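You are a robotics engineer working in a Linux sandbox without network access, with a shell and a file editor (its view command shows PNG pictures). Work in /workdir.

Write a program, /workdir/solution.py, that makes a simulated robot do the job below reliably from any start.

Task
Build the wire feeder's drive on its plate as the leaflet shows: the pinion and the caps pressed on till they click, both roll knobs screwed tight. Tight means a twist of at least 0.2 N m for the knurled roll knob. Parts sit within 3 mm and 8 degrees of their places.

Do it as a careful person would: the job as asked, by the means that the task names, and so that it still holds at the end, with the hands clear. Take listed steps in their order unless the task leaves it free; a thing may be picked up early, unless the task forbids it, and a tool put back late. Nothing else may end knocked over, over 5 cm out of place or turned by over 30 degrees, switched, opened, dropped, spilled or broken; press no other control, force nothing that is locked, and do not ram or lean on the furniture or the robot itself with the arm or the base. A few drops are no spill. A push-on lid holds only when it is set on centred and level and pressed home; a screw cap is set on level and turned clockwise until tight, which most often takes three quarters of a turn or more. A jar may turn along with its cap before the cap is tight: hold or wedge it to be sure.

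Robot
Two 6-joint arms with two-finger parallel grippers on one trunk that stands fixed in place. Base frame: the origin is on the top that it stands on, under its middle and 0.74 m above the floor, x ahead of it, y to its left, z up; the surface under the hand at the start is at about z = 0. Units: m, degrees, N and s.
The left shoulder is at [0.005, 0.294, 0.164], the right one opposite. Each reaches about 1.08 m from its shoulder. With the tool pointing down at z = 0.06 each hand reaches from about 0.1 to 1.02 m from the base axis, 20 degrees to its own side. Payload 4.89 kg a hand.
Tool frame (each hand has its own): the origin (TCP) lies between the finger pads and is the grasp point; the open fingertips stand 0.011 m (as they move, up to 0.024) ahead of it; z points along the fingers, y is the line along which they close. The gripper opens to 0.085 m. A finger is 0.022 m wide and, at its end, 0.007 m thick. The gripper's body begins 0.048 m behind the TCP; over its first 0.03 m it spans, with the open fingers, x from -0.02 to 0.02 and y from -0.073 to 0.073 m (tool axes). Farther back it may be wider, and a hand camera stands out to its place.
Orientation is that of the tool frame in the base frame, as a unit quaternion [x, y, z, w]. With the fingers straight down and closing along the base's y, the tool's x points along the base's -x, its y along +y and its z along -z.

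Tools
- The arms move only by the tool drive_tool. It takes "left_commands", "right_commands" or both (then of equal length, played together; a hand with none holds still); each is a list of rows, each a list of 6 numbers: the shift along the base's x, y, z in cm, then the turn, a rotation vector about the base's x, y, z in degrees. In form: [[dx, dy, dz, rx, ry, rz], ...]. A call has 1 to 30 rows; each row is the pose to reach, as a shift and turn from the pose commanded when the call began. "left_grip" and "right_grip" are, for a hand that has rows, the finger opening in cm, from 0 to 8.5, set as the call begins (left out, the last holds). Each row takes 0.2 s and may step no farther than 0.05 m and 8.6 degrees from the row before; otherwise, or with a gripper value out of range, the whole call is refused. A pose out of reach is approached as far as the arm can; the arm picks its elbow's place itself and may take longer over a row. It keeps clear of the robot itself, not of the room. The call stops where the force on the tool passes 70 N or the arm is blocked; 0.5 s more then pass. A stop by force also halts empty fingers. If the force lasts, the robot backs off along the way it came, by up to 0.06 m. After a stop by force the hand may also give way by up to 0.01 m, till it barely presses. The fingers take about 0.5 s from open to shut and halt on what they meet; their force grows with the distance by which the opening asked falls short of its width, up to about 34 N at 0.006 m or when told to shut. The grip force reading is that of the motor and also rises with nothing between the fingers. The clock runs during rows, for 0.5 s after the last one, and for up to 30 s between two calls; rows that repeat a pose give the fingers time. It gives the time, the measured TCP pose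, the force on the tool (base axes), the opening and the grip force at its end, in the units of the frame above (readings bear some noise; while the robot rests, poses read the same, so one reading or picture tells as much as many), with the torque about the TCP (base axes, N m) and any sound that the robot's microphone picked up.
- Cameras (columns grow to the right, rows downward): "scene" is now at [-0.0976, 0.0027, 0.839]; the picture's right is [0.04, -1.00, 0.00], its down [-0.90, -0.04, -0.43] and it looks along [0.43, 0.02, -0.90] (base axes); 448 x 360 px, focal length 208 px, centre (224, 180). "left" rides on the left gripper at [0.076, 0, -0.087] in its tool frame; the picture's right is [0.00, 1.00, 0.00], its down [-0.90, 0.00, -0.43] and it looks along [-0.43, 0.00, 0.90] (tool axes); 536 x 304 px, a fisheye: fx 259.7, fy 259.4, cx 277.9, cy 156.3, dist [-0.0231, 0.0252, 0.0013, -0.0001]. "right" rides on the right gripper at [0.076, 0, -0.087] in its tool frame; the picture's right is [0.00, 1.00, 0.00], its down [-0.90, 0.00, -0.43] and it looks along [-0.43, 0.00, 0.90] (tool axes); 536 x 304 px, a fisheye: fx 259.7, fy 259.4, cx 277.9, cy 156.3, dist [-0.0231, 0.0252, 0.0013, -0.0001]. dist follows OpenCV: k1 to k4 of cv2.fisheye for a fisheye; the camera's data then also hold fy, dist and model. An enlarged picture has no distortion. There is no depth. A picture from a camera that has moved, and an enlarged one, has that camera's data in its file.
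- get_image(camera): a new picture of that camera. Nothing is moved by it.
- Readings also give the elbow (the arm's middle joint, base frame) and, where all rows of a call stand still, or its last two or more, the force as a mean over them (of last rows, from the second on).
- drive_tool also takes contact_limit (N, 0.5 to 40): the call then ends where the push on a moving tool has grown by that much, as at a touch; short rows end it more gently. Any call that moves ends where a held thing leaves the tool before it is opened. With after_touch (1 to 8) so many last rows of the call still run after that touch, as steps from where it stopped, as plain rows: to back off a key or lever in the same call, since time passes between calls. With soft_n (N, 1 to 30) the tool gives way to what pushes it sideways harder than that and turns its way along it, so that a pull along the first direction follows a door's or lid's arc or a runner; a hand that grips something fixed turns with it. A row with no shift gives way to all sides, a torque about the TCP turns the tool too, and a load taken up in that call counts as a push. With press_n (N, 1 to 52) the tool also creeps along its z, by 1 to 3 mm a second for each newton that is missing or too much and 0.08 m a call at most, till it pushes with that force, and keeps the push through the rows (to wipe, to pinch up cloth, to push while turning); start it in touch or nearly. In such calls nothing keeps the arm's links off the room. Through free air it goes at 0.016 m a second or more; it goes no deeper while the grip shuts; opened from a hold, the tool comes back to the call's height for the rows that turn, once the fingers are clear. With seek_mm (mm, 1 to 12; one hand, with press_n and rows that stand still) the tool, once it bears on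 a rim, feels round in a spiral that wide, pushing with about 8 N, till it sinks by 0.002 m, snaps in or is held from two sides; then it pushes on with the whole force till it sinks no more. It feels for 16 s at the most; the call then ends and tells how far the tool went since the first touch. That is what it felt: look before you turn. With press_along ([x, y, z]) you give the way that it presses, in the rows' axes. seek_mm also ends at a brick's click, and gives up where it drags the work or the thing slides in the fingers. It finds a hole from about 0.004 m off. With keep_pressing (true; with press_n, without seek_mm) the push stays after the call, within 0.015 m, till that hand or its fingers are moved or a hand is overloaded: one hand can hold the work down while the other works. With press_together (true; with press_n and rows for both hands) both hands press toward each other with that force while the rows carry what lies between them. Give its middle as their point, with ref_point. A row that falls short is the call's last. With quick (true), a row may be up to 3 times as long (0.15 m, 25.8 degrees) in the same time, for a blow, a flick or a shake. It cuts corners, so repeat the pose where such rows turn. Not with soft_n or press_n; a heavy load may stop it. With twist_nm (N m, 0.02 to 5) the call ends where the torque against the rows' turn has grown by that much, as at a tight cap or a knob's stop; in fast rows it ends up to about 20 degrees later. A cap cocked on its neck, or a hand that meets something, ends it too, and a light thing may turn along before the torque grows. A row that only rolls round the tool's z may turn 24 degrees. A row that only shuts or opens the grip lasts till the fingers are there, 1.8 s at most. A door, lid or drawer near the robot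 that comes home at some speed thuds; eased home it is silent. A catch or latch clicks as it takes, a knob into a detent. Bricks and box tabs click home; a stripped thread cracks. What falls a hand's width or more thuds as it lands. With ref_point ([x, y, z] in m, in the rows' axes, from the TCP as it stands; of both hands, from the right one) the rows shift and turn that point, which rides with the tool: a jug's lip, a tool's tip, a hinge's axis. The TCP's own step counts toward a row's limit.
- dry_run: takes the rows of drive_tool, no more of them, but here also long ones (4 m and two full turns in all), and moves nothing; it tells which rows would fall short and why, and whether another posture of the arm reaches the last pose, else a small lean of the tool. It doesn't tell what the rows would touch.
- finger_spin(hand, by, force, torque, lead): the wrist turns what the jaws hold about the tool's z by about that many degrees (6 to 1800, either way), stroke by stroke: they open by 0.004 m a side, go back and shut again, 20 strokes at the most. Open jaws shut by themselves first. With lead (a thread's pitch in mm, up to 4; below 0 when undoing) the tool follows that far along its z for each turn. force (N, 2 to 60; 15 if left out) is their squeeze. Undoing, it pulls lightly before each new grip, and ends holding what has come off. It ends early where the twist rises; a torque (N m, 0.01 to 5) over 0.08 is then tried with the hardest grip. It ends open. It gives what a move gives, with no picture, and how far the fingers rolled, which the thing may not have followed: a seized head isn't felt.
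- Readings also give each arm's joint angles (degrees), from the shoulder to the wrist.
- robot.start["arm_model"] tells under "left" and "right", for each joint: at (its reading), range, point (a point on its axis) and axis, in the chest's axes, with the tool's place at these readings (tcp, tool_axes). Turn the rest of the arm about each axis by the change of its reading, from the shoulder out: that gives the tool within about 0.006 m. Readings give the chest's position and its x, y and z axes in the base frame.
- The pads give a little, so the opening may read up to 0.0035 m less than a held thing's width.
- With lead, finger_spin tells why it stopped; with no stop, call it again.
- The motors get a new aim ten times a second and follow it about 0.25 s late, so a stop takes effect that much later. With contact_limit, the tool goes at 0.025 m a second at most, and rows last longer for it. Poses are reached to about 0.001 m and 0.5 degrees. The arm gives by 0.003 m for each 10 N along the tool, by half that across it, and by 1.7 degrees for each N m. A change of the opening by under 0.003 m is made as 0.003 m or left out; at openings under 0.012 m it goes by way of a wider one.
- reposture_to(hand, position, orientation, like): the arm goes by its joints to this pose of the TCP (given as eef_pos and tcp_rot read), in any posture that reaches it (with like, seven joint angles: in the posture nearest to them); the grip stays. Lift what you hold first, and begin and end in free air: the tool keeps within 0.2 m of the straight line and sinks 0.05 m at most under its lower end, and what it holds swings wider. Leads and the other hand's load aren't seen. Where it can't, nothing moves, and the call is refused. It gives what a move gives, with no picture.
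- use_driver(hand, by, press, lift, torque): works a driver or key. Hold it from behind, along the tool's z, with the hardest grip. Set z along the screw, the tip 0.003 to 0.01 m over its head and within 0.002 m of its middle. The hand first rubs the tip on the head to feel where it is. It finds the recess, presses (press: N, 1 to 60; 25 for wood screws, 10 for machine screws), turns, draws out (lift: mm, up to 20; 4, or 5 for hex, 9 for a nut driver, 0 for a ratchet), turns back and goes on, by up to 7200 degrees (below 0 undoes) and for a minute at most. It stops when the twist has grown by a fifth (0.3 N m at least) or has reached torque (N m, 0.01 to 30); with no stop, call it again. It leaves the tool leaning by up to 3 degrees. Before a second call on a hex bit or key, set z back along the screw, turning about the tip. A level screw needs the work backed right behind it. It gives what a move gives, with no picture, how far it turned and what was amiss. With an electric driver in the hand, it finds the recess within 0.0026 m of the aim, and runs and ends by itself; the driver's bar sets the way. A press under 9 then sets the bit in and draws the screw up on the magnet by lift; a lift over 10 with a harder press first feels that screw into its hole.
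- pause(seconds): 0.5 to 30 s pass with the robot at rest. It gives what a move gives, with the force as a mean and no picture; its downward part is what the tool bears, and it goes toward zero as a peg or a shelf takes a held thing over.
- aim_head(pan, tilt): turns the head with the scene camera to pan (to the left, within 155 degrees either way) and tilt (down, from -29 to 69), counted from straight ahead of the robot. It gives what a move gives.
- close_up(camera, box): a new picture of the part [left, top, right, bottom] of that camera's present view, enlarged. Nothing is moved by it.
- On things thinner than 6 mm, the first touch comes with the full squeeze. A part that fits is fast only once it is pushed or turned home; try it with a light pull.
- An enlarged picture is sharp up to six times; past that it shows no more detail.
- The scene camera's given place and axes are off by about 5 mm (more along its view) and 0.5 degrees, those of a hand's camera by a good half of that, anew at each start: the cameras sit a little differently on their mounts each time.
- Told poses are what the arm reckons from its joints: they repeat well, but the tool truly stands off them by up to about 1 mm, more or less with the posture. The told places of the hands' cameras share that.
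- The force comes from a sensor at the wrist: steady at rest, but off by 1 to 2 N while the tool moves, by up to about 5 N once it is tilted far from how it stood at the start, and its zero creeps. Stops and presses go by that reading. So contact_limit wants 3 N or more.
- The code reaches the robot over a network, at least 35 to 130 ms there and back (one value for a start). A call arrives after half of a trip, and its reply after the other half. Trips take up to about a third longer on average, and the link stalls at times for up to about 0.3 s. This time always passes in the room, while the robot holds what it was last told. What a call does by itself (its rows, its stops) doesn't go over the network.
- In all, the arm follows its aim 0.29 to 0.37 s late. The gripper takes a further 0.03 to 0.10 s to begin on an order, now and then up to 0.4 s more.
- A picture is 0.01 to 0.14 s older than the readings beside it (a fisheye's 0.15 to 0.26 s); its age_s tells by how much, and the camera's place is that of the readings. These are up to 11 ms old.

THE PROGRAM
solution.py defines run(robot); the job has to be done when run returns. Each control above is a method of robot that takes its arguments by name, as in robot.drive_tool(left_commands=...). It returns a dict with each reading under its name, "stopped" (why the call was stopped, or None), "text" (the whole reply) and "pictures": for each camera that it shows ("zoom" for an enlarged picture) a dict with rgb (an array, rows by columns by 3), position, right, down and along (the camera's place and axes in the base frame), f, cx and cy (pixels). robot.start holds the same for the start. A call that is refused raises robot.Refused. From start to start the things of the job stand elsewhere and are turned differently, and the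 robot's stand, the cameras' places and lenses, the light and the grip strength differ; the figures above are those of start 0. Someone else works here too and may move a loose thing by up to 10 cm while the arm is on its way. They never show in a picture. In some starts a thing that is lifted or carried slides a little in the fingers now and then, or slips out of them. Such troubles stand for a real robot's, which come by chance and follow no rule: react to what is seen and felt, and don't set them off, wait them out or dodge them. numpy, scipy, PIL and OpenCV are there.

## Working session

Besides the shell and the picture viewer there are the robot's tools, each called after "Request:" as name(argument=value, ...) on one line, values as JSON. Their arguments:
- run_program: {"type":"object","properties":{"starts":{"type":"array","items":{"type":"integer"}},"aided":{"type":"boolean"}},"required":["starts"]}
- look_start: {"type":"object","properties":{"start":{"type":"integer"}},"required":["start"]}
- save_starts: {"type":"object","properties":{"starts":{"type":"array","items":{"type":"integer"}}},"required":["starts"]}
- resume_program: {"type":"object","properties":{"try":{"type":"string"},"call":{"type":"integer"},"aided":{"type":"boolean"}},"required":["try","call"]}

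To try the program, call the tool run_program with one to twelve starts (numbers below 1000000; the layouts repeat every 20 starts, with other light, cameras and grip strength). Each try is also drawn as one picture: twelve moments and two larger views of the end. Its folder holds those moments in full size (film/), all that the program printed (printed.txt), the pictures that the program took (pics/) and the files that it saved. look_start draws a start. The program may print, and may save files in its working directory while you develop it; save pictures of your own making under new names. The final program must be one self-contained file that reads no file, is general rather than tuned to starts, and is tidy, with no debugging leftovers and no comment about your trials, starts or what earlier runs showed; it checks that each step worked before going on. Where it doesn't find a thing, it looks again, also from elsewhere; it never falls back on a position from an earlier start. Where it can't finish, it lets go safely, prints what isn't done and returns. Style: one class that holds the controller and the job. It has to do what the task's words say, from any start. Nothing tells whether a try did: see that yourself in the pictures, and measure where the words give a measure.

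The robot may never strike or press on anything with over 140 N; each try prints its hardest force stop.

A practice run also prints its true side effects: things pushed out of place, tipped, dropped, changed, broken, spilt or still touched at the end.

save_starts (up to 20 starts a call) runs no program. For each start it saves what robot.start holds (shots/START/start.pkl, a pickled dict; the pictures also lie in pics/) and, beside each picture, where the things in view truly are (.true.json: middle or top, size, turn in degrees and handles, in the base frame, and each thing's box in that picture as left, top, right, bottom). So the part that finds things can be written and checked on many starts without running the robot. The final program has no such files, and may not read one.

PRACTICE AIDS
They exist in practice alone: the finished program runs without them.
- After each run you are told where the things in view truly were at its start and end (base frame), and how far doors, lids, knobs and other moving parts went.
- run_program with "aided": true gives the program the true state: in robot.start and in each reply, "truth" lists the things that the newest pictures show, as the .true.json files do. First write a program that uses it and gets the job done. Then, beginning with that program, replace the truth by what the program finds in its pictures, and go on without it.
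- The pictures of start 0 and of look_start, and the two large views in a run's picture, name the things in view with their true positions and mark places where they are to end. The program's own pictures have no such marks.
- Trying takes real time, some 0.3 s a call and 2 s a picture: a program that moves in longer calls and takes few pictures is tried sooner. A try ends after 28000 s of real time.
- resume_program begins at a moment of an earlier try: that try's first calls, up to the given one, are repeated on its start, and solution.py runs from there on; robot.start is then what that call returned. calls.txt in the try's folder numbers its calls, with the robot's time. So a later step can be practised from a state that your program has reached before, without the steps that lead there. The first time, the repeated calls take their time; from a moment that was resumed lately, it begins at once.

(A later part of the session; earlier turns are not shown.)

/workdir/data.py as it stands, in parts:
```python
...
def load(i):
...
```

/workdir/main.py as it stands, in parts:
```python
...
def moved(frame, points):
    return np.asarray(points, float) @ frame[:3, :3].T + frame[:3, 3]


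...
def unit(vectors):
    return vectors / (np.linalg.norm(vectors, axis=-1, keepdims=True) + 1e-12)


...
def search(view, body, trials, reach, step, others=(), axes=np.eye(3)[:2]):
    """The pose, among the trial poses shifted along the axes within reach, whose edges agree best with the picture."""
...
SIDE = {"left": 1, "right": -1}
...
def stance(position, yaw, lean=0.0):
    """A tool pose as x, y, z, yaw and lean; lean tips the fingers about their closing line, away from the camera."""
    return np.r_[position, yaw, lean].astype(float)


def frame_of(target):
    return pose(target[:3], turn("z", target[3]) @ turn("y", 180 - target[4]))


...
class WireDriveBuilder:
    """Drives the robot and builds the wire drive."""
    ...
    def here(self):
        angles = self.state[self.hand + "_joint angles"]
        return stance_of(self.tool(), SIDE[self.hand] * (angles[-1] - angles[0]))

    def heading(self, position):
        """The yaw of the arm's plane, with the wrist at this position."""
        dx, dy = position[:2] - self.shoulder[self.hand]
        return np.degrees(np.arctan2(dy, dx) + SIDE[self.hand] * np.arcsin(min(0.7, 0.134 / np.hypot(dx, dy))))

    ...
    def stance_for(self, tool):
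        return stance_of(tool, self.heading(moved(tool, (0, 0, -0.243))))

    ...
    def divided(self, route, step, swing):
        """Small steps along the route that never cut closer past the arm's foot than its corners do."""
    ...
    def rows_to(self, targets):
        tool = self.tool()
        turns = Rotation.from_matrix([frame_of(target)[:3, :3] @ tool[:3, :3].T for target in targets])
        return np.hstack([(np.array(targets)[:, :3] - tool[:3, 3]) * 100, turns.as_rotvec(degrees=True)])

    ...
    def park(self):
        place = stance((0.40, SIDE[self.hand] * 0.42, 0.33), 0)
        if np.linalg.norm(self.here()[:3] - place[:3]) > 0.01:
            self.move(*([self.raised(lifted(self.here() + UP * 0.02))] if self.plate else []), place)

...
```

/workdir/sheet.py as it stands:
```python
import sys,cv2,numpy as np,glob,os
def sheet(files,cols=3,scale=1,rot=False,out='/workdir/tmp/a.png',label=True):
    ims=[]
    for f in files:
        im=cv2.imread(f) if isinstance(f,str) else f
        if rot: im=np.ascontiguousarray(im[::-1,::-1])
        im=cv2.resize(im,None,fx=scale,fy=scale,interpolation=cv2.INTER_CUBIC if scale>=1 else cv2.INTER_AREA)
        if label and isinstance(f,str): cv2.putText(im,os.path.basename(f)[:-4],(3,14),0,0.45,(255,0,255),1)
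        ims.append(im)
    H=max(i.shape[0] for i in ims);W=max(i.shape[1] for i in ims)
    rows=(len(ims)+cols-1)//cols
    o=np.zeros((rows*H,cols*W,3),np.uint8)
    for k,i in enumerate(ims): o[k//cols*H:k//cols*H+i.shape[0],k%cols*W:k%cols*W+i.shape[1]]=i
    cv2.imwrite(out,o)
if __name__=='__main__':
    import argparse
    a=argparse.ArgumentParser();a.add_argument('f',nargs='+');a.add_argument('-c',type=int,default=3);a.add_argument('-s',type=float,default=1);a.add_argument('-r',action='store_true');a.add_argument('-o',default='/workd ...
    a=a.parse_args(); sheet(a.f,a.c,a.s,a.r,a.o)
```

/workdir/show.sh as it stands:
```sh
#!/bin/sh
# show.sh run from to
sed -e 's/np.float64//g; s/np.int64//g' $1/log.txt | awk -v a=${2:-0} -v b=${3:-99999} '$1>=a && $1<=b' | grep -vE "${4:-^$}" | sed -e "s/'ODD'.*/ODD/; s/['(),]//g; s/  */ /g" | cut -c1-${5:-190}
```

```bash
cd /workdir && ./show.sh runs/019_start15 0 9999 "feel_down|observe|look_at|find |let_go|recover|aim|seated|thud|plan_fitting none|  pick|set_aside|calibrate" 150 | awk '/SEAT 1/,/SEAT 3/; /SEAT 5/,/END/'
```

```text
 146.9 189 SEAT 1 left roll gear
 155.5 202 plan_fitting [209.6 -58.3 25.3 0.0 0.0] 3.5 0.039
 161.1 208 locate pick o21 q 0.84 shift [-0.1 0.3 -0.1] yaw 2.6 tilt 0.0 truth [0.5 -1.0 0.1] 0 None
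 171.7 223 STAGED DROP left roll gear 0.45 [244.3 -16.2 142.9 33.0 -0.2]
 176.4 229 !! call RuntimeError it slipped out of the fingers
 185.7 244 survey 19 [] cpu 1.5
 191.5 254 reaches NO [[188.8 33.6 133.5 104.5 -58.0]]
 198.1 265 examine roll gear [228.4 -69.1 56.9] tilt 73.5 score 0.39 truth [-177.4 18.1 -51.9] 0 None cpu 2.1
 198.1 274 plan_moving [227.9 -69.1 78.0 -0.5 -15.0] -10.9 0.039 0.005 cpu 5.2
 209.2 283 locate pick o26 q 0.80 shift [2.5 4.7 -0.1] yaw 3.1 tilt 71.3 truth [-179.9 13.4 -51.9] 0 None
 213.6 287 !! pick RuntimeError something is in the fingers way
 218.7 295 reaches NO [[186.2 127.0 157.6 111.1 -45.0]]
 225.0 303 examine none
 243.6 325 examine none
 253.6 342 examine roll gear [295.0 113.2 93.2] tilt 72.3 score 0.36 truth [136.0 -25.2 -88.2] 0 None cpu 2.2
 253.6 353 plan_moving [299.3 99.2 108.6 -73.1 -60.0] -8.9 0.039 0.01 cpu 4.7
 265.0 360 locate pick o33 q 0.10 shift [9.5 -7.0 -0.0] yaw 2.6 tilt 72.1 truth [126.5 -18.1 -88.2] 0 None
 265.0 360 !! pick RuntimeError it is no longer where it was seen
 275.6 376 examine none cpu 1.5
 280.1 384 reaches NO [[480.2 23.3 133.0 -43.4 -58.0]]
 286.2 393 examine none cpu 2.4
 298.1 411 examine none cpu 2.5
 309.5 430 examine roll gear [429.8 88.4 5.0] tilt 0.0 score 0.63 truth [1.2 -0.4 0.0] 0 None cpu 2.4
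 309.5 434 plan_fitting [429.8 88.4 25.3 0.0 0.0] 3.7 0.039
 317.0 439 locate pick o42 q 0.96 shift [0.6 -1.0 -0.0] yaw 4.3 tilt 0.0 truth [0.6 0.6 0.0] 0 None
 343.6 472 SEAT 2 right roll gear
 347.6 477 survey 18 []
 353.6 486 reaches NO [[194.6 100.6 133.5 107.1 -58.0]]
 358.0 492 examine roll gear [231.0 27.6 57.5] tilt 76.2 score 0.42 truth [59.0 10.4 13.5] 0 None
 358.0 499 plan_moving [225.0 27.6 72.3 180.6 0.0] -10.6 0.039 0.01 cpu 4.7
 368.5 508 locate pick o48 q 0.07 shift [6.1 -6.2 -0.0] yaw 1.3 tilt 76.2 truth [52.9 16.6 13.6] 0 None
 368.5 508 !! pick RuntimeError it is no longer where it was seen
 375.1 519 reaches NO [[331.9 153.4 219.5 64.6 -58.0]]
 380.5 525 examine roll gear [289.1 38.9 70.6] tilt 4.3 score 0.33 truth [0.9 -0.9 0.4] 0 None cpu 1.7
 380.5 528 plan_moving [289.1 38.9 90.9 87.0 0.0] -0.4 0.039 0.01
 387.5 533 locate pick o51 q 0.58 shift [0.2 -1.1 0.0] yaw 10.7 tilt 4.2 truth [0.7 0.3 0.4] 0 None
 396.1 543 spare_place [141.5 -91.4 25.4 60.0 3.9] 0.9
 419.9 574 examine roll gear [337.4 109.7 76.8] tilt 71.4 score 0.37 truth [-193.4 -199.7 -71.8] 0 None cpu 2.0
 419.9 583 plan_moving [340.8 99.2 94.9 -71.9 -15.0] -17.1 0.039 0.01 cpu 6.6
 432.5 591 locate pick o54 q 0.55 shift [-6.1 -0.8 0.2] yaw 2.7 tilt 73.7 truth [-187.3 -198.9 -71.8] 0 None
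 442.0 598 !! pick RuntimeError it is not in the fingers
 450.2 612 examine roll gear [326.8 110.2 80.5] tilt 73.0 score 0.36 truth [-182.8 -200.2 -75.5] 0 None cpu 2.0
 450.2 613 plan_moving [326.8 100.7 91.9 -90.1 -40.0] -0.3 0.039 0.01
 456.6 618 locate pick o57 q 0.18 shift [-0.6 -1.9 0.0] yaw 2.3 tilt 73.3 truth [-182.3 -198.3 -75.5] 0 None
 456.6 618 !! pick RuntimeError it is no longer where it was seen
 471.0 635 examine roll gear [143.1 -88.7 5.0] tilt 0.0 score 0.8 truth [0.9 -1.3 0.0] 0 None cpu 1.8
 471.0 638 plan_fitting [143.1 -88.7 25.3 50.0 0.0] 4.0 0.039
 478.4 643 locate pick o60 q 0.81 shift [0.4 -0.1 -0.1] yaw 2.1 tilt 0.0 truth [0.5 -1.3 0.1] 0 None
 488.0 652 STAGED DROP right roll gear 0.18 [168.3 -79.4 85.7 57.3 0.3]
 493.0 656 !! call RuntimeError it slipped out of the fingers
 496.9 661 reaches NO [[182.9 63.9 133.5 106.7 -58.0]]
 505.0 669 examine none
 510.4 676 reaches NO [[195.9 106.2 133.5 107.2 -58.0]]
 516.9 682 examine none
 520.9 689 reaches NO [[48.2 -108.6 133.5 192.3 -58.0]]
 525.7 695 examine roll gear [167.7 -80.2 5.0] tilt 0.0 score 0.73 truth [0.3 -0.8 0.0] 0 None cpu 1.8
 525.7 698 plan_fitting [167.7 -80.2 25.3 50.0 0.0] 4.0 0.039
 532.9 703 locate pick o67 q 0.79 shift [0.3 -0.3 -0.1] yaw 6.3 tilt 0.0 truth [0.0 -0.5 0.1] 0 None
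 557.4 731 SEAT 3 outlet guide
1080.7 1317 SEAT 5 inlet guide
1088.8 1324 plan_fitting [148.5 173.7 36.5 -58.0 0.0] 3.8 0.016
1091.8 1327 locate pick o118 q 0.88 shift [-0.5 0.5 0.0] yaw 0.6 tilt 0.0 truth [0.9 0.3 0.1] 0 -0.6
1101.6 1335 STAGED DROP inlet guide 0.1 [159.6 167.1 86.9 -59.8 -0.0]
1106.0 1339 !! call RuntimeError it slipped out of the fingers
1136.2 1395 examine none cpu 13.0
1136.2 1402 reaches NO [[-10.1 206.5 133.0 -199.8 -58.0]]
1136.2 1402 reaches NO [[-9.7 122.3 133.0 -159.8 -58.0]]
1152.6 1404 call drive_tool None stopped in row 10 left hand: the arm was blocked forearm on something outside; the commanded pose is now the measured
1152.6 1404 !! travel RuntimeError the hand was held up on its way
1158.4 1409 !! travel RuntimeError the hand was held up on its way
1159.5 1410 reaches NO [[-10.1 206.5 133.0 -199.8 -58.0]]
1159.5 1410 reaches NO [[-9.7 122.3 133.0 -159.8 -58.0]]
1163.9 1414 call drive_tool None stopped in row 19 left hand: the arm was blocked forearm on something outside; the commanded pose is now the measured
1163.9 1414 !! travel RuntimeError the hand was held up on its way
1173.2 1434 reaches NO [[196.5 245.3 133.0 39.3 -58.0]]
1186.0 1442 examine inlet guide [103.1 166.5 7.8] tilt 90.4 score 0.74 truth [0.9 0.5 0.2] 90 -0.2 cpu 3.6
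1186.0 1448 plan_moving [103.3 159.1 27.6 92.2 15.0] -5.8 0.037 0.01
1199.6 1455 locate pick o124 q 0.81 shift [1.0 0.6 0.4] yaw -0.2 tilt 91.8 truth [-0.0 -0.1 0.1] 90 0.0
1208.3 1463 spare_place [146.3 140.5 25.1 40.0 -65.0] 11.8
1211.9 1468 !! travel RuntimeError the hand was held up on its way
1211.9 1468 GAVE UP inlet guide the inlet guide could not be fitted
1213.0 1470 reaches NO [[146.3 140.5 25.1 40.0 -65.0]]
1213.0 1471 reaches NO [[115.7 135.0 25.1 -200.0 -65.0]]
1213.0 1472 reaches NO [[166.4 146.2 25.1 40.0 -65.0]]
1213.0 1473 reaches NO [[134.8 134.7 25.1 -180.0 -65.0]]
1213.0 1474 reaches NO [[120.5 115.6 25.1 -200.0 -65.0]]
1213.0 1475 reaches NO [[151.1 121.1 25.1 40.0 -65.0]]
1213.0 1476 reaches NO [[142.0 121.8 25.1 -200.0 -65.0]]
1213.0 1476 reaches NO [[150.2 53.0 25.1 -80.0 -65.0]]
1213.0 1477 reaches NO [[174.0 112.2 25.1 60.0 -65.0]]
1213.0 1478 reaches NO [[148.2 102.7 25.1 -200.0 -65.0]]
1213.0 1479 reaches NO [[158.5 -5.2 25.1 -100.0 -65.0]]
1213.0 1480 reaches NO [[163.4 -24.6 25.1 -100.0 -65.0]]
1213.0 1480 reaches NO [[535.7 394.1 25.1 20.0 -65.0]]
1213.0 1481 reaches NO [[536.8 387.9 25.1 0.0 -65.0]]
1213.0 1482 reaches NO [[532.6 399.5 25.1 40.0 -65.0]]
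1213.0 1482 spare_place [135.2 114.1 29.6 -80.0 -52.0] 24.8
1234.4 1499 END
```

```bash
cd /workdir && rm -f tmp/a.png; ./show.sh runs/019_start14 339 445 "feel_down" 150 | grep observe | head -12; python sheet.py runs/019_start14/o04[0-3]_observe.jpg runs/019_start14/o04[7-9]_observe.jpg runs/019_start14/o050_observe.jpg runs/019_start15/o026_pick.jpg runs/019_start4/o040_pick.jpg runs/019_start4/o043_pick.jpg runs/019_start15/o054_pick.jpg -c 4 -s 0.65
```

```text
 342.0 478 observe o40 22 guesses [0.58 0.56 0.54 0.49] ODD
 346.9 485 observe o41 21 guesses [0.51 0.48 0.44 0.44] ODD
 353.3 494 observe o42 19 guesses [0.49 0.49 0.48 0.41] ODD
 358.3 502 observe o43 19 guesses [0.49 0.44 0.4 0.33] ODD
 364.2 510 observe o44 19 guesses [0.63 0.5 0.48 0.46] ODD
 371.1 519 observe o45 19 guesses [0.51 0.42 0.4 0.36] ODD
 416.2 583 observe o47 20 guesses [0.82 0.8 0.66 0.66] ODD
 421.3 589 observe o48 20 guesses [0.85 0.85 0.83 0.77] ODD
 427.7 598 observe o49 19 guesses [0.9 0.82 0.76 0.67] ODD
 434.7 607 observe o50 19 guesses [0.76 0.74 0.73 0.63] ODD
 440.1 614 observe o51 19 guesses [0.83 0.82 0.82 0.65] ODD
```

View /workdir/tmp/a.png

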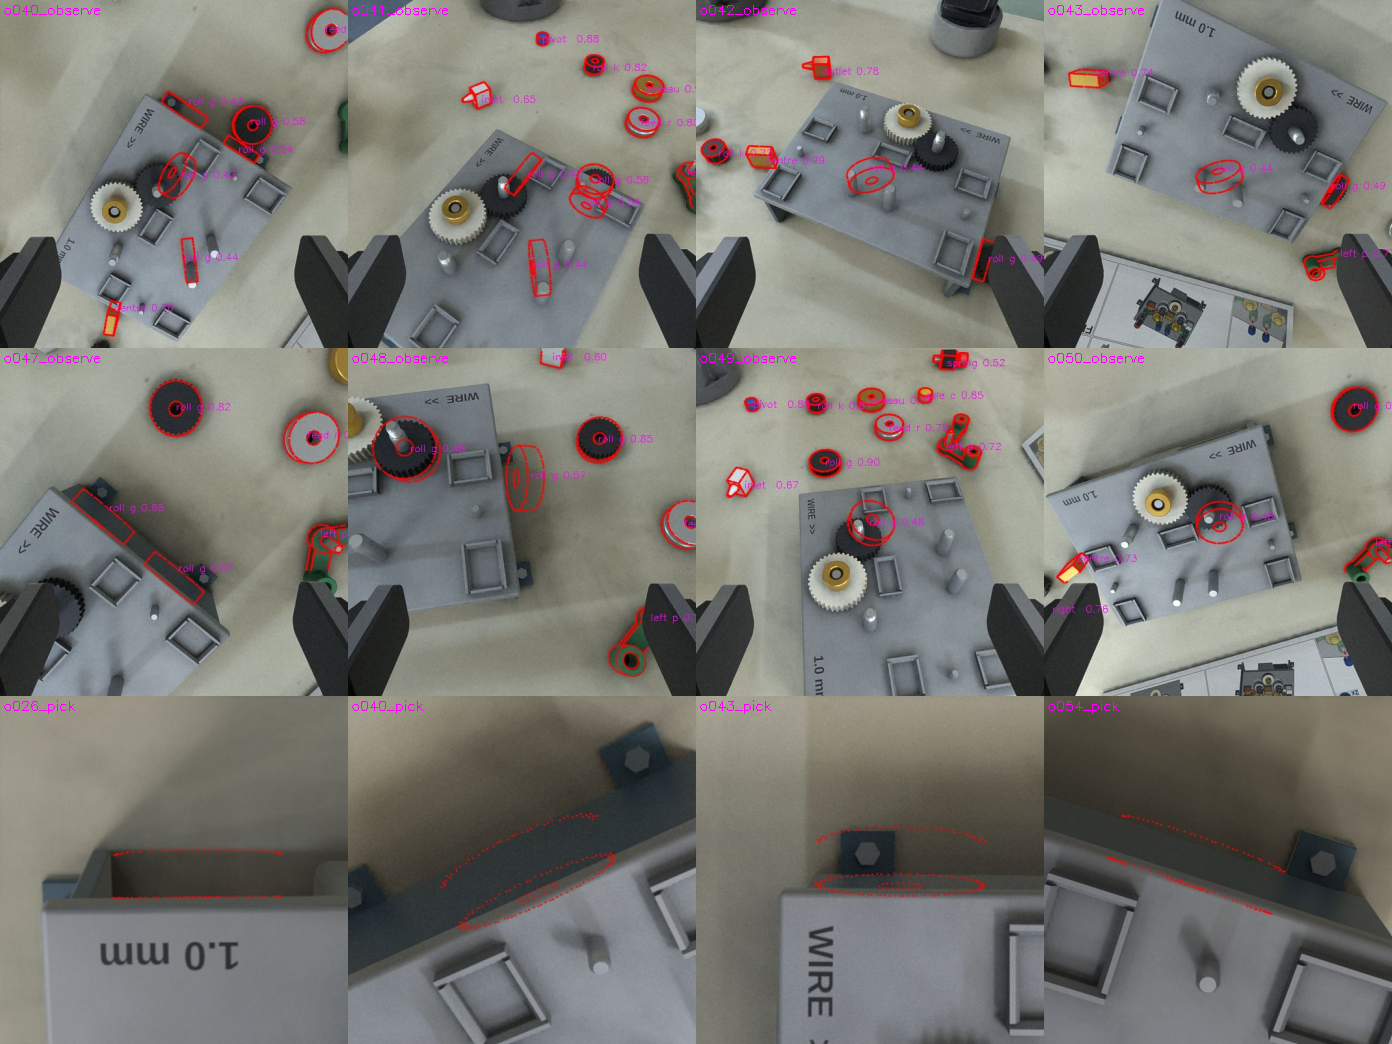

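```bash
cd /workdir && cp main.py solution.py && cat >> solution.py <<'EOF'

def run(robot):
    import pickle
    b = WireDriveBuilder(robot)
    for h in SIDE:
        b.hand = h; b.park()
    rng = np.random.default_rng(int(abs(robot.start['left_eef_pos'][0]) * 1e6))
    out = []
    for h in SIDE:
        b.hand = h
        while sum(o[0] == h for o in out) < 330:
            t = stance((rng.uniform(0.02, 0.62), SIDE[h] * rng.uniform(-0.2, 0.65), rng.choice([0.025, 0.09, 0.18])), rng.uniform(0, 360), rng.uniform(-68, 50))
            t = b.stance_for(frame_of(t))
            c = moved(frame_of(t), (0, 0, -0.243))
            if np.linalg.norm(c[:2] - b.shoulder[h]) < 0.2 or abs(t[3] - b.heading(c)) > 170: continue
            rows = b.rows_to(b.divided([b.here(), t], 1.0, 40)[1:])
            for before, row in zip(rows[:-1, 3:], rows[1:, 3:]):
                row[:] = min((row + laps * unit(row) for laps in (-360, 0, 360)), key=lambda way: np.linalg.norm(way - before))
            try: r = robot.dry_run(**{h + '_commands': rows.tolist()})
            except robot.Refused as e: r = {'text': 'refused ' + str(e)}
            out.append((h, t, len(rows), {k: v for k, v in r.items() if k != 'pictures'}))
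    pickle.dump((out, robot.start['arm_model'], b.state), open('dry.pkl', 'wb'))
EOF
```

```text
(no output)
```

Request:
run_program(starts=[1,4,14], aided=true)

```text
start 1: the program ran to its end; ended at 71 s after 662 calls; force stops 0; side effects: none; picture: runs/020_start1/film.png
truly, at the start (base frame, m): centre wire guide middle [0.273, -0.168, 0.014], turned -107.0 degrees; inlet wire guide middle [0.217, 0.223, 0.013], turned -60.0 degrees; outlet wire guide middle [0.142, -0.219, 0.013], turned -123.0 degrees; roll gear middle [0.42, 0.121, 0.005], turned -68.0 degrees; grooved feed roll middle [0.333, 0.238, 0.007], turned -88.0 degrees; plain pressure roll middle [0.315, 0.317, 0.007], turned -95.0 degrees; left pressure arm middle [0.425, 0.212, 0.017], turned -112.0 degrees; spring tensioner middle [0.363, 0.425, 0.012], turned -54.0 degrees; roll gear middle [0.345, -0.16, 0.005], turned -100.0 degrees; grooved feed roll middle [0.354, -0.257, 0.007], turned -89.0 degrees; plain pressure roll middle [0.359, -0.336, 0.007], turned -127.0 degrees; right pressure arm middle [0.435, -0.239, 0.017], turned -84.0 degrees; spring tensioner middle [0.466, -0.395, 0.012], turned -121.0 degrees; motor pinion middle [0.328, 0.145, 0.011], turned -59.0 degrees; knurled roll knob middle [0.256, 0.297, 0.009], turned -65.0 degrees; axle cap middle [0.419, 0.297, 0.007], turned -95.0 degrees
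truly, at the end (base frame, m): centre wire guide middle [0.273, -0.168, 0.014], turned -107.0 degrees; inlet wire guide middle [0.217, 0.223, 0.013], turned -60.0 degrees; outlet wire guide middle [0.142, -0.219, 0.013], turned -123.0 degrees; roll gear middle [0.42, 0.121, 0.005], turned -68.0 degrees; grooved feed roll middle [0.333, 0.238, 0.007], turned -88.0 degrees; plain pressure roll middle [0.315, 0.317, 0.007], turned -95.0 degrees; left pressure arm middle [0.425, 0.212, 0.017], turned -112.0 degrees; spring tensioner middle [0.363, 0.425, 0.012], turned -54.0 degrees; roll gear middle [0.345, -0.16, 0.005], turned -100.0 degrees; grooved feed roll middle [0.354, -0.257, 0.007], turned -89.0 degrees; plain pressure roll middle [0.359, -0.336, 0.007], turned -127.0 degrees; right pressure arm middle [0.435, -0.239, 0.017], turned -84.0 degrees; spring tensioner middle [0.466, -0.395, 0.012], turned -121.0 degrees; motor pinion middle [0.328, 0.145, 0.011], turned -59.0 degrees; knurled roll knob middle [0.256, 0.297, 0.009], turned -65.0 degrees; axle cap middle [0.419, 0.297, 0.007], turned -95.0 degrees

start 4: the program ran to its end; ended at 43 s after 662 calls; force stops 0; side effects: none; picture: runs/020_start4/film.png
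truly, at the start (base frame, m): centre wire guide middle [0.303, -0.209, 0.014], turned -100.0 degrees; inlet wire guide middle [0.224, 0.187, 0.013], turned -112.0 degrees; outlet wire guide middle [0.216, -0.182, 0.013], turned -103.0 degrees; roll gear middle [0.334, 0.176, 0.005], turned -93.0 degrees; grooved feed roll middle [0.353, 0.27, 0.007], turned -93.0 degrees; plain pressure roll middle [0.356, 0.337, 0.007], turned -96.0 degrees; left pressure arm middle [0.44, 0.246, 0.017], turned -89.0 degrees; spring tensioner middle [0.456, 0.397, 0.012], turned -62.0 degrees; roll gear middle [0.421, -0.053, 0.005], turned -116.0 degrees; grooved feed roll middle [0.349, -0.259, 0.007], turned -91.0 degrees; plain pressure roll middle [0.328, -0.323, 0.007], turned -84.0 degrees; right pressure arm middle [0.426, -0.242, 0.017], turned -82.0 degrees; spring tensioner middle [0.343, -0.4, 0.012], turned -71.0 degrees; motor pinion middle [0.175, 0.118, 0.011], turned -122.0 degrees; knurled roll knob middle [0.214, 0.242, 0.009], turned -60.0 degrees; axle cap middle [0.298, 0.311, 0.007], turned -56.0 degrees
truly, at the end (base frame, m): centre wire guide middle [0.303, -0.209, 0.014], turned -100.0 degrees; inlet wire guide middle [0.224, 0.187, 0.013], turned -112.0 degrees; outlet wire guide middle [0.216, -0.182, 0.013], turned -103.0 degrees; roll gear middle [0.334, 0.176, 0.005], turned -93.0 degrees; grooved feed roll middle [0.353, 0.27, 0.007], turned -93.0 degrees; plain pressure roll middle [0.356, 0.337, 0.007], turned -96.0 degrees; left pressure arm middle [0.44, 0.246, 0.017], turned -89.0 degrees; spring tensioner middle [0.456, 0.397, 0.012], turned -62.0 degrees; roll gear middle [0.421, -0.053, 0.005], turned -116.0 degrees; grooved feed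 roll middle [0.349, -0.259, 0.007], turned -91.0 degrees; plain pressure roll middle [0.328, -0.323, 0.007], turned -84.0 degrees; right pressure arm middle [0.426, -0.242, 0.017], turned -82.0 degrees; spring tensioner middle [0.343, -0.4, 0.012], turned -71.0 degrees; motor pinion middle [0.175, 0.118, 0.011], turned -122.0 degrees; knurled roll knob middle [0.214, 0.242, 0.009], turned -60.0 degrees; axle cap middle [0.298, 0.311, 0.007], turned -56.0 degrees

start 14: the program ran to its end; ended at 49 s after 662 calls; force stops 0; side effects: none; picture: runs/020_start14/film.png
truly, at the start (base frame, m): centre wire guide middle [0.337, -0.151, 0.014], turned -69.0 degrees; inlet wire guide middle [0.153, 0.166, 0.013], turned -115.0 degrees; outlet wire guide middle [0.173, -0.169, 0.013], turned -63.0 degrees; roll gear middle [0.348, 0.134, 0.005], turned -92.0 degrees; grooved feed roll middle [0.356, 0.251, 0.007], turned -79.0 degrees; plain pressure roll middle [0.34, 0.314, 0.007], turned -83.0 degrees; left pressure arm middle [0.446, 0.208, 0.017], turned -109.0 degrees; spring tensioner middle [0.483, 0.392, 0.012], turned -98.0 degrees; roll gear middle [0.217, -0.052, 0.005], turned -106.0 degrees; grooved feed roll middle [0.322, -0.27, 0.007], turned -85.0 degrees; plain pressure roll middle [0.319, -0.34, 0.007], turned -87.0 degrees; right pressure arm middle [0.414, -0.232, 0.017], turned -85.0 degrees; spring tensioner middle [0.392, -0.384, 0.012], turned -109.0 degrees; motor pinion middle [0.181, 0.093, 0.011], turned -87.0 degrees; knurled roll knob middle [0.257, 0.313, 0.009], turned -77.0 degrees; axle cap middle [0.423, 0.314, 0.007], turned -110.0 degrees
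truly, at the end (base frame, m): centre wire guide middle [0.337, -0.151, 0.014], turned -69.0 degrees; inlet wire guide middle [0.153, 0.166, 0.013], turned -115.0 degrees; outlet wire guide middle [0.173, -0.169, 0.013], turned -63.0 degrees; roll gear middle [0.348, 0.134, 0.005], turned -92.0 degrees; grooved feed roll middle [0.356, 0.251, 0.007], turned -79.0 degrees; plain pressure roll middle [0.34, 0.314, 0.007], turned -83.0 degrees; left pressure arm middle [0.446, 0.208, 0.017], turned -109.0 degrees; spring tensioner middle [0.483, 0.392, 0.012], turned -98.0 degrees; roll gear middle [0.217, -0.052, 0.005], turned -106.0 degrees; grooved feed roll middle [0.322, -0.27, 0.007], turned -85.0 degrees; plain pressure roll middle [0.319, -0.34, 0.007], turned -87.0 degrees; right pressure arm middle [0.414, -0.232, 0.017], turned -85.0 degrees; spring tensioner middle [0.392, -0.384, 0.012], turned -109.0 degrees; motor pinion middle [0.181, 0.093, 0.011], turned -87.0 degrees; knurled roll knob middle [0.257, 0.313, 0.009], turned -77.0 degrees; axle cap middle [0.423, 0.314, 0.007], turned -110.0 degrees
```

```bash
cd /workdir && python - <<'EOF'
from lib import *
import re,collections
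D=[]
for s in (1,4,14):
    out,am,st=pickle.load(open(f'runs/020_start{s}/dry.pkl','rb')); D+=out
print(am['left']); print(st['left_joint angles'],st['left_eef_pos'],st['left_elbow'])
c=collections.Counter(re.sub(r'-?[\d.]+','#',o[3]['text'])[:330] for o in D)
for k,n in c.most_common(9): print(n,k)
print([o[3] for o in D if 'every' not in o[3]['text']][:2])
EOF
```

```text
{'at': [8.14, 8.44, 0.0, 88.4, 96.83, 89.98, 8.18], 'range': [[-170.0, 170.0], [-95.0, 112.0], [0.0, 0.0], [2.0, 164.0], [-66.0, 273.0], [-170.0, 170.0], [-175.0, 175.0]], 'point': [[0.06, 0.42, 0.0], [0.0405, 0.2834, 0.0], [0.0405, 0.2834, 0.0], [0.1207, 0.4042, 0.4204], [0.506, 0.3492, 0.3738], [0.488, 0.2234, 0.3738], [0.587, 0.2093, 0.2738]], 'axis': [[0.0, 0.0, -1.0], [0.1415, 0.9899, 0.0], [0.0, 0.0, 0.0], [0.1415, 0.9899, 0.0], [-0.1415, -0.9899, 0.0], [0.9899, -0.1415, -0.0001], [0.0002, 0.0004, 1.0]], 'slides': [False, False, False, False, False, False, False], 'tcp': [0.587, 0.2092, 0.1317], 'tool_axes': [[-1.0, -0.0007, 0.0002], [-0.0007, 1.0, -0.0004], [-0.0002, -0.0004, -1.0]]}
[-23.2, -24.9, 0.0, 111.6, 86.7, 90.0, -23.1] [0.4001, 0.4196, 0.3297] [-0.1019, 0.3429, 0.5501]
1717 every row is in reach
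56 right hand would fall short: row # (row #: the arm would meet the robot's body; short by # m and # degrees; no clear posture reaches the last pose from here; it does with the tool turned by [#, #, #] degrees about the base axes)
48 left hand would fall short: row # (row #: the arm would meet the robot's body; short by # m and # degrees; no clear posture reaches the last pose from here; it does with the tool turned by [#, #, #] degrees about the base axes)
19 left hand would fall short: row # (row #: the arm would meet the robot's body; short by # m and # degrees; no clear posture reaches the last pose from here)
19 right hand would fall short: row # (row #: the arm would meet the other arm; short by # m and # degrees; no clear posture reaches the last pose from here; it does with the tool turned by [#, #, #] degrees about the base axes)
17 right hand would fall short: row # (row #: the arm would meet the robot's body; short by # m and # degrees; another posture of the arm reaches the last pose)
16 left hand would fall short: row # (row #: the arm would meet the other arm; short by # m and # degrees; no clear posture reaches the last pose from here; it does with the tool turned by [#, #, #] degrees about the base axes)
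11 left hand would fall short: row # (row #: the arm would meet the robot's body; short by # m and # degrees; another posture of the arm reaches the last pose)
11 right hand would fall short: row # (row #: the arm would meet the robot's body; short by # m and # degrees; no clear posture reaches the last pose from here)
[{'stopped': None, 'text': 'left hand would fall short: row 4 (row 4: the arm would meet the other arm; short by 0.137 m and 25.0 degrees; no clear posture reaches the last pose from here; it does with the tool turned by [-8.0, -17.0, -24.0] degrees about the base axes)', 'left hand would fall short': 'row 4 (row 4: the arm would meet the other arm; short by 0.137 m and 25.0 degrees; no clear posture reaches the last pose from here; it does with the tool turned by [-8.0, -17.0, -24.0] degrees about the base axes)', 'truth': [{'name': 'centre wire guide', 'centre': [0.273, -0.168, 0.014], 'size': [0.028, 0.012, 0.027], 'yaw': -107.0, 'tilt': 0, 'foot_top_z': [0.0, 0.027]}, {'name': 'inlet wire guide', 'centre': [0.217, 0.223, 0.013], 'size': [0.037, 0.016, 0.026], 'yaw': -60.0, 'tilt': 0, 'foot_top_z': [0.0, 0.026]}, {'name': 'outlet wire guide', 'centre': [0.142, -0.219, 0.013], 'size': [0.037, 0.016, 0.026], 'yaw': -123.0, 'tilt': 0, 'foot_top_z': [0.0, 0.026]}, {'name': 'roll gear', 'centre': [0.42, 0.121, 0.005], 'size': [0.039, 0.039, 0.01], 'yaw': -68.0, 'tilt': 0, 'foot_top_z': [0.0, 0.01]}, {'name': 'grooved feed roll', 'centre': [0.333, 0.238, 0.007], 'size': [0.039, 0.039, 0.014], 'yaw': -88.0, 'tilt': 0, 'foot_top_z': [0.0, 0.014]}, {'name': 'plain pressure roll', 'centre': [0.315, 0.317, 0.007], 'size': [0.038, 0.038, 0.014], 'yaw': -95.0, 'tilt': 0, 'foot_top_z': [0.0, 0.014]}, {'name': 'left pressure arm', 'centre': [0.425, 0.212, 0.017], 'size':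 [0.084, 0.054, 0.033], 'yaw': -112.0, 'tilt': 0, 'foot_top_z': [0.0, 0.033]}, {'name': 'spring tensioner', 'centre': [0.363, 0.425, 0.012], 'size': [0.021, 0.056, 0.024], 'yaw': -54.0, 'tilt': 0, 'foot_top_z': [0.0, 0.024]}, {'name': 'roll gear', 'centre': [0.345, -0.16, 0.005], 'size': [0.039, 0.039, 0.01], 'yaw': -100.0, 'tilt': 0, 'foot_top_z': [0.0, 0.01]}, {'name': 'grooved feed roll', 'centre': [0.354, -0.257, 0.007], 'size': [0.039, 0.039, 0.014], 'yaw': -89.0, 'tilt': 0, 'foot_top_z': [0.0, 0.014]}, {'name': 'plain pressure roll', 'centre': [0.359, -0.336, 0.007], 'size': [0.038, 0.038, 0.014], 'yaw': -127.0, 'tilt': 0, 'foot_top_z': [0.0, 0.014]}, {'name': 'right pressure arm', 'centre': [0.435, -0.239, 0.017], 'size': [0.084, 0.054, 0.033], 'yaw': -84.0, 'tilt': 0, 'foot_top_z': [0.0, 0.033]}, {'name': 'spring tensioner', 'centre': [0.466, -0.395, 0.012], 'size': [0.021, 0.056, 0.024], 'yaw': -121.0, 'tilt': 0, 'foot_top_z': [0.0, 0.024]}, {'name': 'motor pinion', 'centre': [0.328, 0.145, 0.011], 'size': [0.046, 0.046, 0.022], 'yaw': -59.0, 'tilt': 0, 'foot_top_z': [0.0, 0.022]}, {'name': 'knurled roll knob', 'centre': [0.256, 0.297, 0.009], 'size': [0.027, 0.027, 0.018], 'yaw': -65.0, 'tilt': 0, 'foot_top_z': [0.0, 0.018]}, {'name': 'axle cap', 'centre': [0.419, 0.297, 0.007], 'size': [0.02, 0.02, 0.014], 'yaw': -95.0, 'tilt': 0, 'foot_top_z': [0.0, 0.014]}]}, {'stopped': None, 'text': 'left hand would fall short: row 2 (row 2: the arm would meet the other arm; short by 0.028 m and 3.0 degrees; no clear posture reaches the last pose from here; it does with the tool turned by [-26.0, -14.0, 0.0] degrees about the base axes)', 'left hand would fall short': 'row 2 (row 2: the arm would meet the other arm; short by 0.028 m and 3.0 degrees; no clear posture reaches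 the last pose from here; it does with the tool turned by [-26.0, -14.0, 0.0] degrees about the base axes)', 'truth': [{'name': 'centre wire guide', 'centre': [0.273, -0.168, 0.014], 'size': [0.028, 0.012, 0.027], 'yaw': -107.0, 'tilt': 0, 'foot_top_z': [0.0, 0.027]}, {'name': 'inlet wire guide', 'centre': [0.217, 0.223, 0.013], 'size': [0.037, 0.016, 0.026], 'yaw': -60.0, 'tilt': 0, 'foot_top_z': [0.0, 0.026]}, {'name': 'outlet wire guide', 'centre': [0.142, -0.219, 0.013], 'size': [0.037, 0.016, 0.026], 'yaw': -123.0, 'tilt': 0, 'foot_top_z': [0.0, 0.026]}, {'name': 'roll gear', 'centre': [0.42, 0.121, 0.005], 'size': [0.039, 0.039, 0.01], 'yaw': -68.0, 'tilt': 0, 'foot_top_z': [0.0, 0.01]}, {'name': 'grooved feed roll', 'centre': [0.333, 0.238, 0.007], 'size': [0.039, 0.039, 0.014], 'yaw': -88.0, 'tilt': 0, 'foot_top_z': [0.0, 0.014]}, {'name': 'plain pressure roll', 'centre': [0.315, 0.317, 0.007], 'size': [0.038, 0.038, 0.014], 'yaw': -95.0, 'tilt': 0, 'foot_top_z': [0.0, 0.014]}, {'name': 'left pressure arm', 'centre': [0.425, 0.212, 0.017], 'size': [0.084, 0.054, 0.033], 'yaw': -112.0, 'tilt': 0, 'foot_top_z': [0.0, 0.033]}, {'name': 'spring tensioner', 'centre': [0.363, 0.425, 0.012], 'size': [0.021, 0.056, 0.024], 'yaw': -54.0, 'tilt': 0, 'foot_top_z': [0.0, 0.024]}, {'name': 'roll gear', 'centre': [0.345, -0.16, 0.005], 'size': [0.039, 0.039, 0.01], 'yaw': -100.0, 'tilt': 0, 'foot_top_z': [0.0, 0.01]}, {'name': 'grooved feed roll', 'centre': [0.354, -0.257, 0.007], 'size': [0.039, 0.039, 0.014], 'yaw': -89.0, 'tilt': 0, 'foot_top_z': [0.0, 0.014]}, {'name': 'plain pressure roll', 'centre': [0.359, -0.336, 0.007], 'size': [0.038, 0.038, 0.014], 'yaw': -127.0, 'tilt': 0, 'foot_top_z': [0.0, 0.014]}, {'name': 'right pressure arm', 'centre': [0.435, -0.239, 0.017],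 'size': [0.084, 0.054, 0.033], 'yaw': -84.0, 'tilt': 0, 'foot_top_z': [0.0, 0.033]}, {'name': 'spring tensioner', 'centre': [0.466, -0.395, 0.012], 'size': [0.021, 0.056, 0.024], 'yaw': -121.0, 'tilt': 0, 'foot_top_z': [0.0, 0.024]}, {'name': 'motor pinion', 'centre': [0.328, 0.145, 0.011], 'size': [0.046, 0.046, 0.022], 'yaw': -59.0, 'tilt': 0, 'foot_top_z': [0.0, 0.022]}, {'name': 'knurled roll knob', 'centre': [0.256, 0.297, 0.009], 'size': [0.027, 0.027, 0.018], 'yaw': -65.0, 'tilt': 0, 'foot_top_z': [0.0, 0.018]}, {'name': 'axle cap', 'centre': [0.419, 0.297, 0.007], 'size': [0.02, 0.02, 0.014], 'yaw': -95.0, 'tilt': 0, 'foot_top_z': [0.0, 0.014]}]}]
```

```bash
cd /workdir && rm -f tmp/a.png; cat > tmp/env.py <<'EOF'
from lib import *
import re
D=[]
for s in (1,4,14):
    out,am,st=pickle.load(open(f'runs/020_start{s}/dry.pkl','rb')); D+=out
ims=[np.full((560,480,3),255,np.uint8) for _ in range(2)]
P=lambda x,y:(int(150+x*500),int(380-y*500))
R=[]
for h,t,n,r in D:
    tx=r['text']; c=moved(frame_of(t),(0,0,-0.243)); y=c[1]*SIDE[h]
    why='ok' if 'every' in tx else re.search(r'row \d+: ([^;]*)',tx).group(1)
    R.append((why,h,t,c))
    col={'ok':(0,200,0),"the arm would meet the robot's body":(0,0,255),'the arm would meet the other arm':(255,0,0)}.get(why,(0,0,0))
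    cv2.circle(ims[0],P(c[0],y),2,col,-1); cv2.circle(ims[1],P(t[0],t[1]*SIDE[h]),2,col,-1)
for im in ims:
    for g in np.arange(-0.4,0.8,0.1): cv2.line(im,P(g,-1),P(g,1),(200,200,200) if abs(g)>1e-6 else (0,0,0)); cv2.line(im,P(-1,g),P(1,g),(200,200,200) if abs(g)>1e-6 else (0,0,0))
    cv2.circle(im,P(0.06,0.42),125,(0,0,0))
sheet(ims,2)
import collections; print(collections.Counter(r[0] for r in R))
for why,h,t,c in R:
    if why!='ok' and c[0]>0.19 and t[0]>0.14: print(why[-18:],h,t.round(2),c.round(2))
EOF
python tmp/env.py
```

```text
Counter({'ok': 1717, "the arm would meet the robot's body": 193, 'the arm would meet the other arm': 57, 'joint 3 at its end (1 is at the shoulder)': 13})
t the robot's body left [   0.41    0.4     0.18 -155.21  -55.11] [0.23 0.31 0.32]
t the robot's body left [  0.38   0.26   0.09 -53.03  45.47] [0.27 0.4  0.26]
t the robot's body left [  0.36   0.13   0.18 125.74 -57.48] [0.24 0.3  0.31]
t the robot's body left [ 2.400e-01  4.100e-01  2.000e-02  7.467e+01 -3.511e+01] [0.27 0.55 0.22]
t the robot's body left [  0.21   0.33   0.09  28.46 -16.74] [0.28 0.37 0.32]
t the robot's body left [ 0.16  0.25  0.09 30.48 -8.45] [0.19 0.27 0.33]
t the robot's body left [2.1000e-01 4.0000e-01 2.0000e-02 1.2328e+02 2.6670e+01] [0.27 0.31 0.24]
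s at the shoulder) left [  0.45  -0.19   0.09 -74.28 -54.37] [ 0.51 -0.38  0.23]
t the robot's body left [ 3.1000e-01  4.7000e-01  2.0000e-02 -1.1506e+02 -5.7950e+01] [0.23 0.28 0.15]
s at the shoulder) left [ 5.900e-01 -2.000e-01  2.000e-02 -9.437e+01 -4.594e+01] [ 0.57 -0.37  0.19]
meet the other arm left [  0.15  -0.18   0.18 -20.01 -48.93] [ 0.32 -0.24  0.34]
t the robot's body left [2.2000e-01 5.5000e-01 2.0000e-02 1.2479e+02 4.8600e+00] [0.23 0.54 0.27]
t the robot's body left [ 2.8000e-01  4.4000e-01  9.0000e-02 -1.0441e+02 -6.6030e+01] [0.22 0.23 0.19]
t the robot's body right [ 0.21 -0.27  0.02 10.95  0.38] [ 0.21 -0.27  0.27]
t the robot's body right [  0.23  -0.2    0.09 -78.57 -60.4 ] [ 0.27 -0.41  0.21]
t the robot's body right [  0.32  -0.61   0.09 -18.41  28.23] [ 0.21 -0.57  0.3 ]
t the robot's body right [ 1.500e-01 -2.000e-01  9.000e-02  1.367e+02  2.344e+01] [ 0.22 -0.27  0.31]
meet the other arm right [ 4.1000e-01  1.9000e-01  9.0000e-02  1.0615e+02 -4.3800e+01] [0.36 0.36 0.27]
t the robot's body right [ 2.400e-01 -5.100e-01  2.000e-02  3.268e+01 -1.215e+01] [ 0.28 -0.49  0.26]
t the robot's body right [  0.15  -0.52   0.18  40.45 -34.79] [ 0.26 -0.43  0.38]
meet the other arm right [  0.15   0.12   0.18  71.28 -63.59] [0.22 0.33 0.29]
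t the robot's body right [ 1.6000e-01 -2.5000e-01  2.0000e-02  1.5019e+02  4.8580e+01] [ 0.32 -0.34  0.19]
t the robot's body right [ 3.1000e-01 -4.6000e-01  2.0000e-02 -1.8711e+02 -8.1700e+00] [ 0.27 -0.46  0.27]
t the robot's body right [ 2.3000e-01 -4.6000e-01  2.0000e-02 -1.0481e+02  3.2180e+01] [ 0.26 -0.34  0.23]
s at the shoulder) right [  0.5    0.14   0.18  75.61 -66.84] [0.55 0.36 0.28]
t the robot's body right [ 2.700e-01 -3.600e-01  2.000e-02 -4.314e+01 -9.900e+00] [ 0.3  -0.39  0.26]
t the robot's body right [ 3.4000e-01 -1.9000e-01  9.0000e-02 -1.2644e+02 -3.4450e+01] [ 0.26 -0.3   0.29]
t the robot's body right [ 3.7000e-01 -3.6000e-01  9.0000e-02  1.3959e+02 -6.1670e+01] [ 0.21 -0.22  0.21]
s at the shoulder) right [  0.61   0.18   0.18  82.65 -57.99] [0.64 0.38 0.31]
t the robot's body right [ 1.800e-01 -2.700e-01  2.000e-02 -2.352e+01 -4.016e+01] [ 0.32 -0.34  0.21]
s at the shoulder) right [  0.61   0.15   0.09 -18.69 -59.58] [0.8  0.08 0.21]
meet the other arm right [   0.32    0.16    0.18 -109.52   36.04] [0.37 0.3  0.38]
t the robot's body right [ 3.200e-01 -5.300e-01  2.000e-02  9.733e+01 -4.712e+01] [ 0.29 -0.35  0.19]
t the robot's body left [  0.18   0.31   0.18  68.71 -62.21] [0.26 0.51 0.29]
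s at the shoulder) left [  0.48  -0.19   0.18 -35.58 -46.42] [ 0.62 -0.29  0.35]
t the robot's body left [ 2.200e-01  6.300e-01  2.000e-02 -6.363e+01 -1.858e+01] [0.26 0.56 0.26]
meet the other arm left [  0.16  -0.17   0.18 -56.89 -66.39] [ 0.28 -0.35  0.28]
t the robot's body left [  0.29   0.3    0.09  87.87 -34.17] [0.3  0.44 0.29]
t the robot's body left [2.6000e-01 5.2000e-01 2.0000e-02 1.3973e+02 8.4400e+00] [0.29 0.5  0.27]
t the robot's body left [1.8000e-01 5.0000e-01 9.0000e-02 2.1351e+02 1.4310e+01] [0.23 0.54 0.33]
t the robot's body left [ 5.8000e-01 -1.9000e-01  2.0000e-02 -1.4962e+02 -6.7650e+01] [ 0.39 -0.3   0.12]
t the robot's body left [  0.15   0.27   0.18  17.59 -59.89] [0.35 0.33 0.3 ]
s at the shoulder) left [  0.6   -0.07   0.09 -25.4  -57.52] [ 0.78 -0.15  0.22]
t the robot's body left [ 2.400e-01  3.500e-01  2.000e-02  4.527e+01 -3.055e+01] [0.32 0.44 0.23]
t the robot's body left [ 3.8000e-01  6.4000e-01  2.0000e-02  2.1387e+02 -3.6410e+01] [0.26 0.56 0.22]
s at the shoulder) right [  0.59   0.18   0.18  70.26 -38.34] [0.64 0.32 0.37]
t the robot's body right [ 1.7000e-01 -2.1000e-01  2.0000e-02  1.6404e+02  3.7620e+01] [ 0.31 -0.26  0.22]
t the robot's body right [ 0.41 -0.46  0.09 12.2  37.31] [ 0.27 -0.49  0.28]
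t the robot's body right [  0.14  -0.3    0.18   2.01 -23.14] [ 0.24 -0.3   0.4 ]
meet the other arm right [ 1.400e-01  1.600e-01  2.000e-02  4.499e+01 -4.508e+01] [0.27 0.28 0.2 ]
t the robot's body right [ 2.700e-01 -5.800e-01  2.000e-02  7.788e+01 -3.470e+01] [ 0.3  -0.45  0.22]
t the robot's body right [  0.19  -0.36   0.18 -22.84 -61.7 ] [ 0.39 -0.44  0.3 ]
t the robot's body right [ 2.700e-01 -4.200e-01  9.000e-02  9.765e+01 -4.295e+01] [ 0.25 -0.26  0.27]
t the robot's body right [ 1.5000e-01 -2.3000e-01  1.8000e-01  1.6948e+02  3.3720e+01] [ 0.28 -0.26  0.38]
meet the other arm right [  0.56   0.15   0.18 129.32 -66.72] [0.42 0.33 0.28]
meet the other arm right [  0.41   0.14   0.18  87.53 -56.1 ] [0.41 0.34 0.32]
t the robot's body right [ 3.1000e-01 -5.0000e-01  2.0000e-02 -1.9567e+02 -1.3780e+01] [ 0.25 -0.48  0.26]
t the robot's body right [ 0.31 -0.17  0.09 53.19 28.79] [ 0.24 -0.26  0.3 ]
t the robot's body right [  0.15  -0.4    0.09  62.13 -66.15] [ 0.26 -0.2   0.19]
t the robot's body right [ 3.900e-01 -5.200e-01  2.000e-02 -3.480e+01  2.636e+01] [ 0.3  -0.45  0.24]
meet the other arm right [ 2.8000e-01  8.0000e-02  2.0000e-02  1.0701e+02 -6.5920e+01] [0.21 0.29 0.12]
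t the robot's body right [ 4.2000e-01 -3.0000e-02  9.0000e-02  1.5126e+02 -5.8510e+01] [0.24 0.07 0.22]
t the robot's body right [   0.46   -0.35    0.18 -156.61  -62.93] [ 0.26 -0.44  0.29]
t the robot's body right [  0.16  -0.32   0.09  23.53 -19.48] [ 0.23 -0.29  0.32]
t the robot's body right [ 1.700e-01 -3.900e-01  2.000e-02  7.235e+01 -3.536e+01] [ 0.21 -0.25  0.22]
meet the other arm left [ 1.800e-01 -1.800e-01  2.000e-02  2.937e+01 -1.595e+01] [ 0.24 -0.15  0.26]
t the robot's body left [ 2.100e-01  2.000e-01  2.000e-02  6.037e+01 -3.306e+01] [0.27 0.31 0.23]
t the robot's body left [  0.17   0.46   0.09  12.7  -26.24] [0.28 0.48 0.31]
t the robot's body left [2.6000e-01 4.9000e-01 2.0000e-02 1.1985e+02 2.3080e+01] [0.31 0.41 0.25]
t the robot's body left [   0.51    0.26    0.18 -122.2   -61.52] [0.4  0.08 0.3 ]
meet the other arm left [  0.36  -0.14   0.18 -74.37 -48.28] [ 0.41 -0.31  0.34]
t the robot's body left [ 1.400e-01  4.600e-01  2.000e-02  3.657e+01 -4.210e+01] [0.27 0.55 0.21]
t the robot's body left [ 3.100e-01  3.200e-01  2.000e-02  1.679e+02 -8.030e+00] [0.28 0.33 0.27]
meet the other arm left [  0.3   -0.15   0.18 -76.47 -66.18] [ 0.35 -0.36  0.28]
s at the shoulder) left [  0.52  -0.14   0.18 -87.53 -60.55] [ 0.53 -0.35  0.3 ]
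t the robot's body left [ 2.600e-01  4.400e-01  9.000e-02 -9.135e+01 -2.427e+01] [0.25 0.34 0.31]
s at the shoulder) left [ 6.000e-01 -1.900e-01  9.000e-02 -9.254e+01 -6.270e+01] [ 0.59 -0.41  0.2 ]
t the robot's body left [ 0.39  0.61  0.09 49.11 44.15] [0.28 0.48 0.26]
t the robot's body right [ 3.300e-01 -3.000e-01  2.000e-02  4.829e+01  1.013e+01] [ 0.3  -0.33  0.26]
s at the shoulder) right [  0.58   0.17   0.09   5.46 -50.77] [0.76 0.19 0.24]
s at the shoulder) right [  0.56   0.14   0.09  25.54 -52.92] [0.73 0.22 0.24]
t the robot's body right [ 3.500e-01 -5.000e-01  2.000e-02 -1.479e+02 -2.297e+01] [ 0.27 -0.55  0.25]
t the robot's body right [ 1.800e-01 -2.700e-01  2.000e-02 -2.992e+01 -4.106e+01] [ 0.32 -0.35  0.21]
t the robot's body right [ 3.300e-01 -4.600e-01  2.000e-02 -5.155e+01  1.158e+01] [ 0.3  -0.42  0.26]
t the robot's body right [ 3.200e-01 -1.900e-01  9.000e-02 -1.514e+02 -3.402e+01] [ 0.2  -0.26  0.29]
meet the other arm right [  0.53   0.15   0.18 119.47 -62.41] [0.43 0.33 0.29]
t the robot's body right [ 0.43 -0.52  0.09 -2.41 43.52] [ 0.27 -0.52  0.27]
s at the shoulder) right [  0.48   0.15   0.18  24.83 -57.65] [0.66 0.24 0.31]
t the robot's body right [  0.21  -0.38   0.02  -1.14 -12.54] [ 0.27 -0.38  0.26]
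t the robot's body right [ 2.700e-01 -4.800e-01  2.000e-02 -8.952e+01  4.762e+01] [ 0.27 -0.3   0.19]
t the robot's body right [ 2.0000e-01 -4.0000e-01  1.8000e-01 -2.0221e+02  4.3880e+01] [ 0.36 -0.46  0.36]
t the robot's body right [ 2.800e-01 -2.900e-01  2.000e-02  5.989e+01  3.790e+00] [ 0.27 -0.3   0.27]
t the robot's body right [ 3.000e-01 -5.700e-01  2.000e-02 -7.670e+01  3.147e+01] [ 0.27 -0.45  0.23]
t the robot's body right [  0.19  -0.45   0.18 -71.25 -53.93] [ 0.26 -0.63  0.32]
meet the other arm right [  0.2    0.19   0.09 -87.2    9.82] [0.2  0.23 0.33]
t the robot's body right [ 1.900e-01 -2.100e-01  2.000e-02 -4.957e+01 -1.608e+01] [ 0.23 -0.27  0.26]
t the robot's body right [  0.18  -0.36   0.09 -19.77 -41.18] [ 0.33 -0.42  0.27]
```

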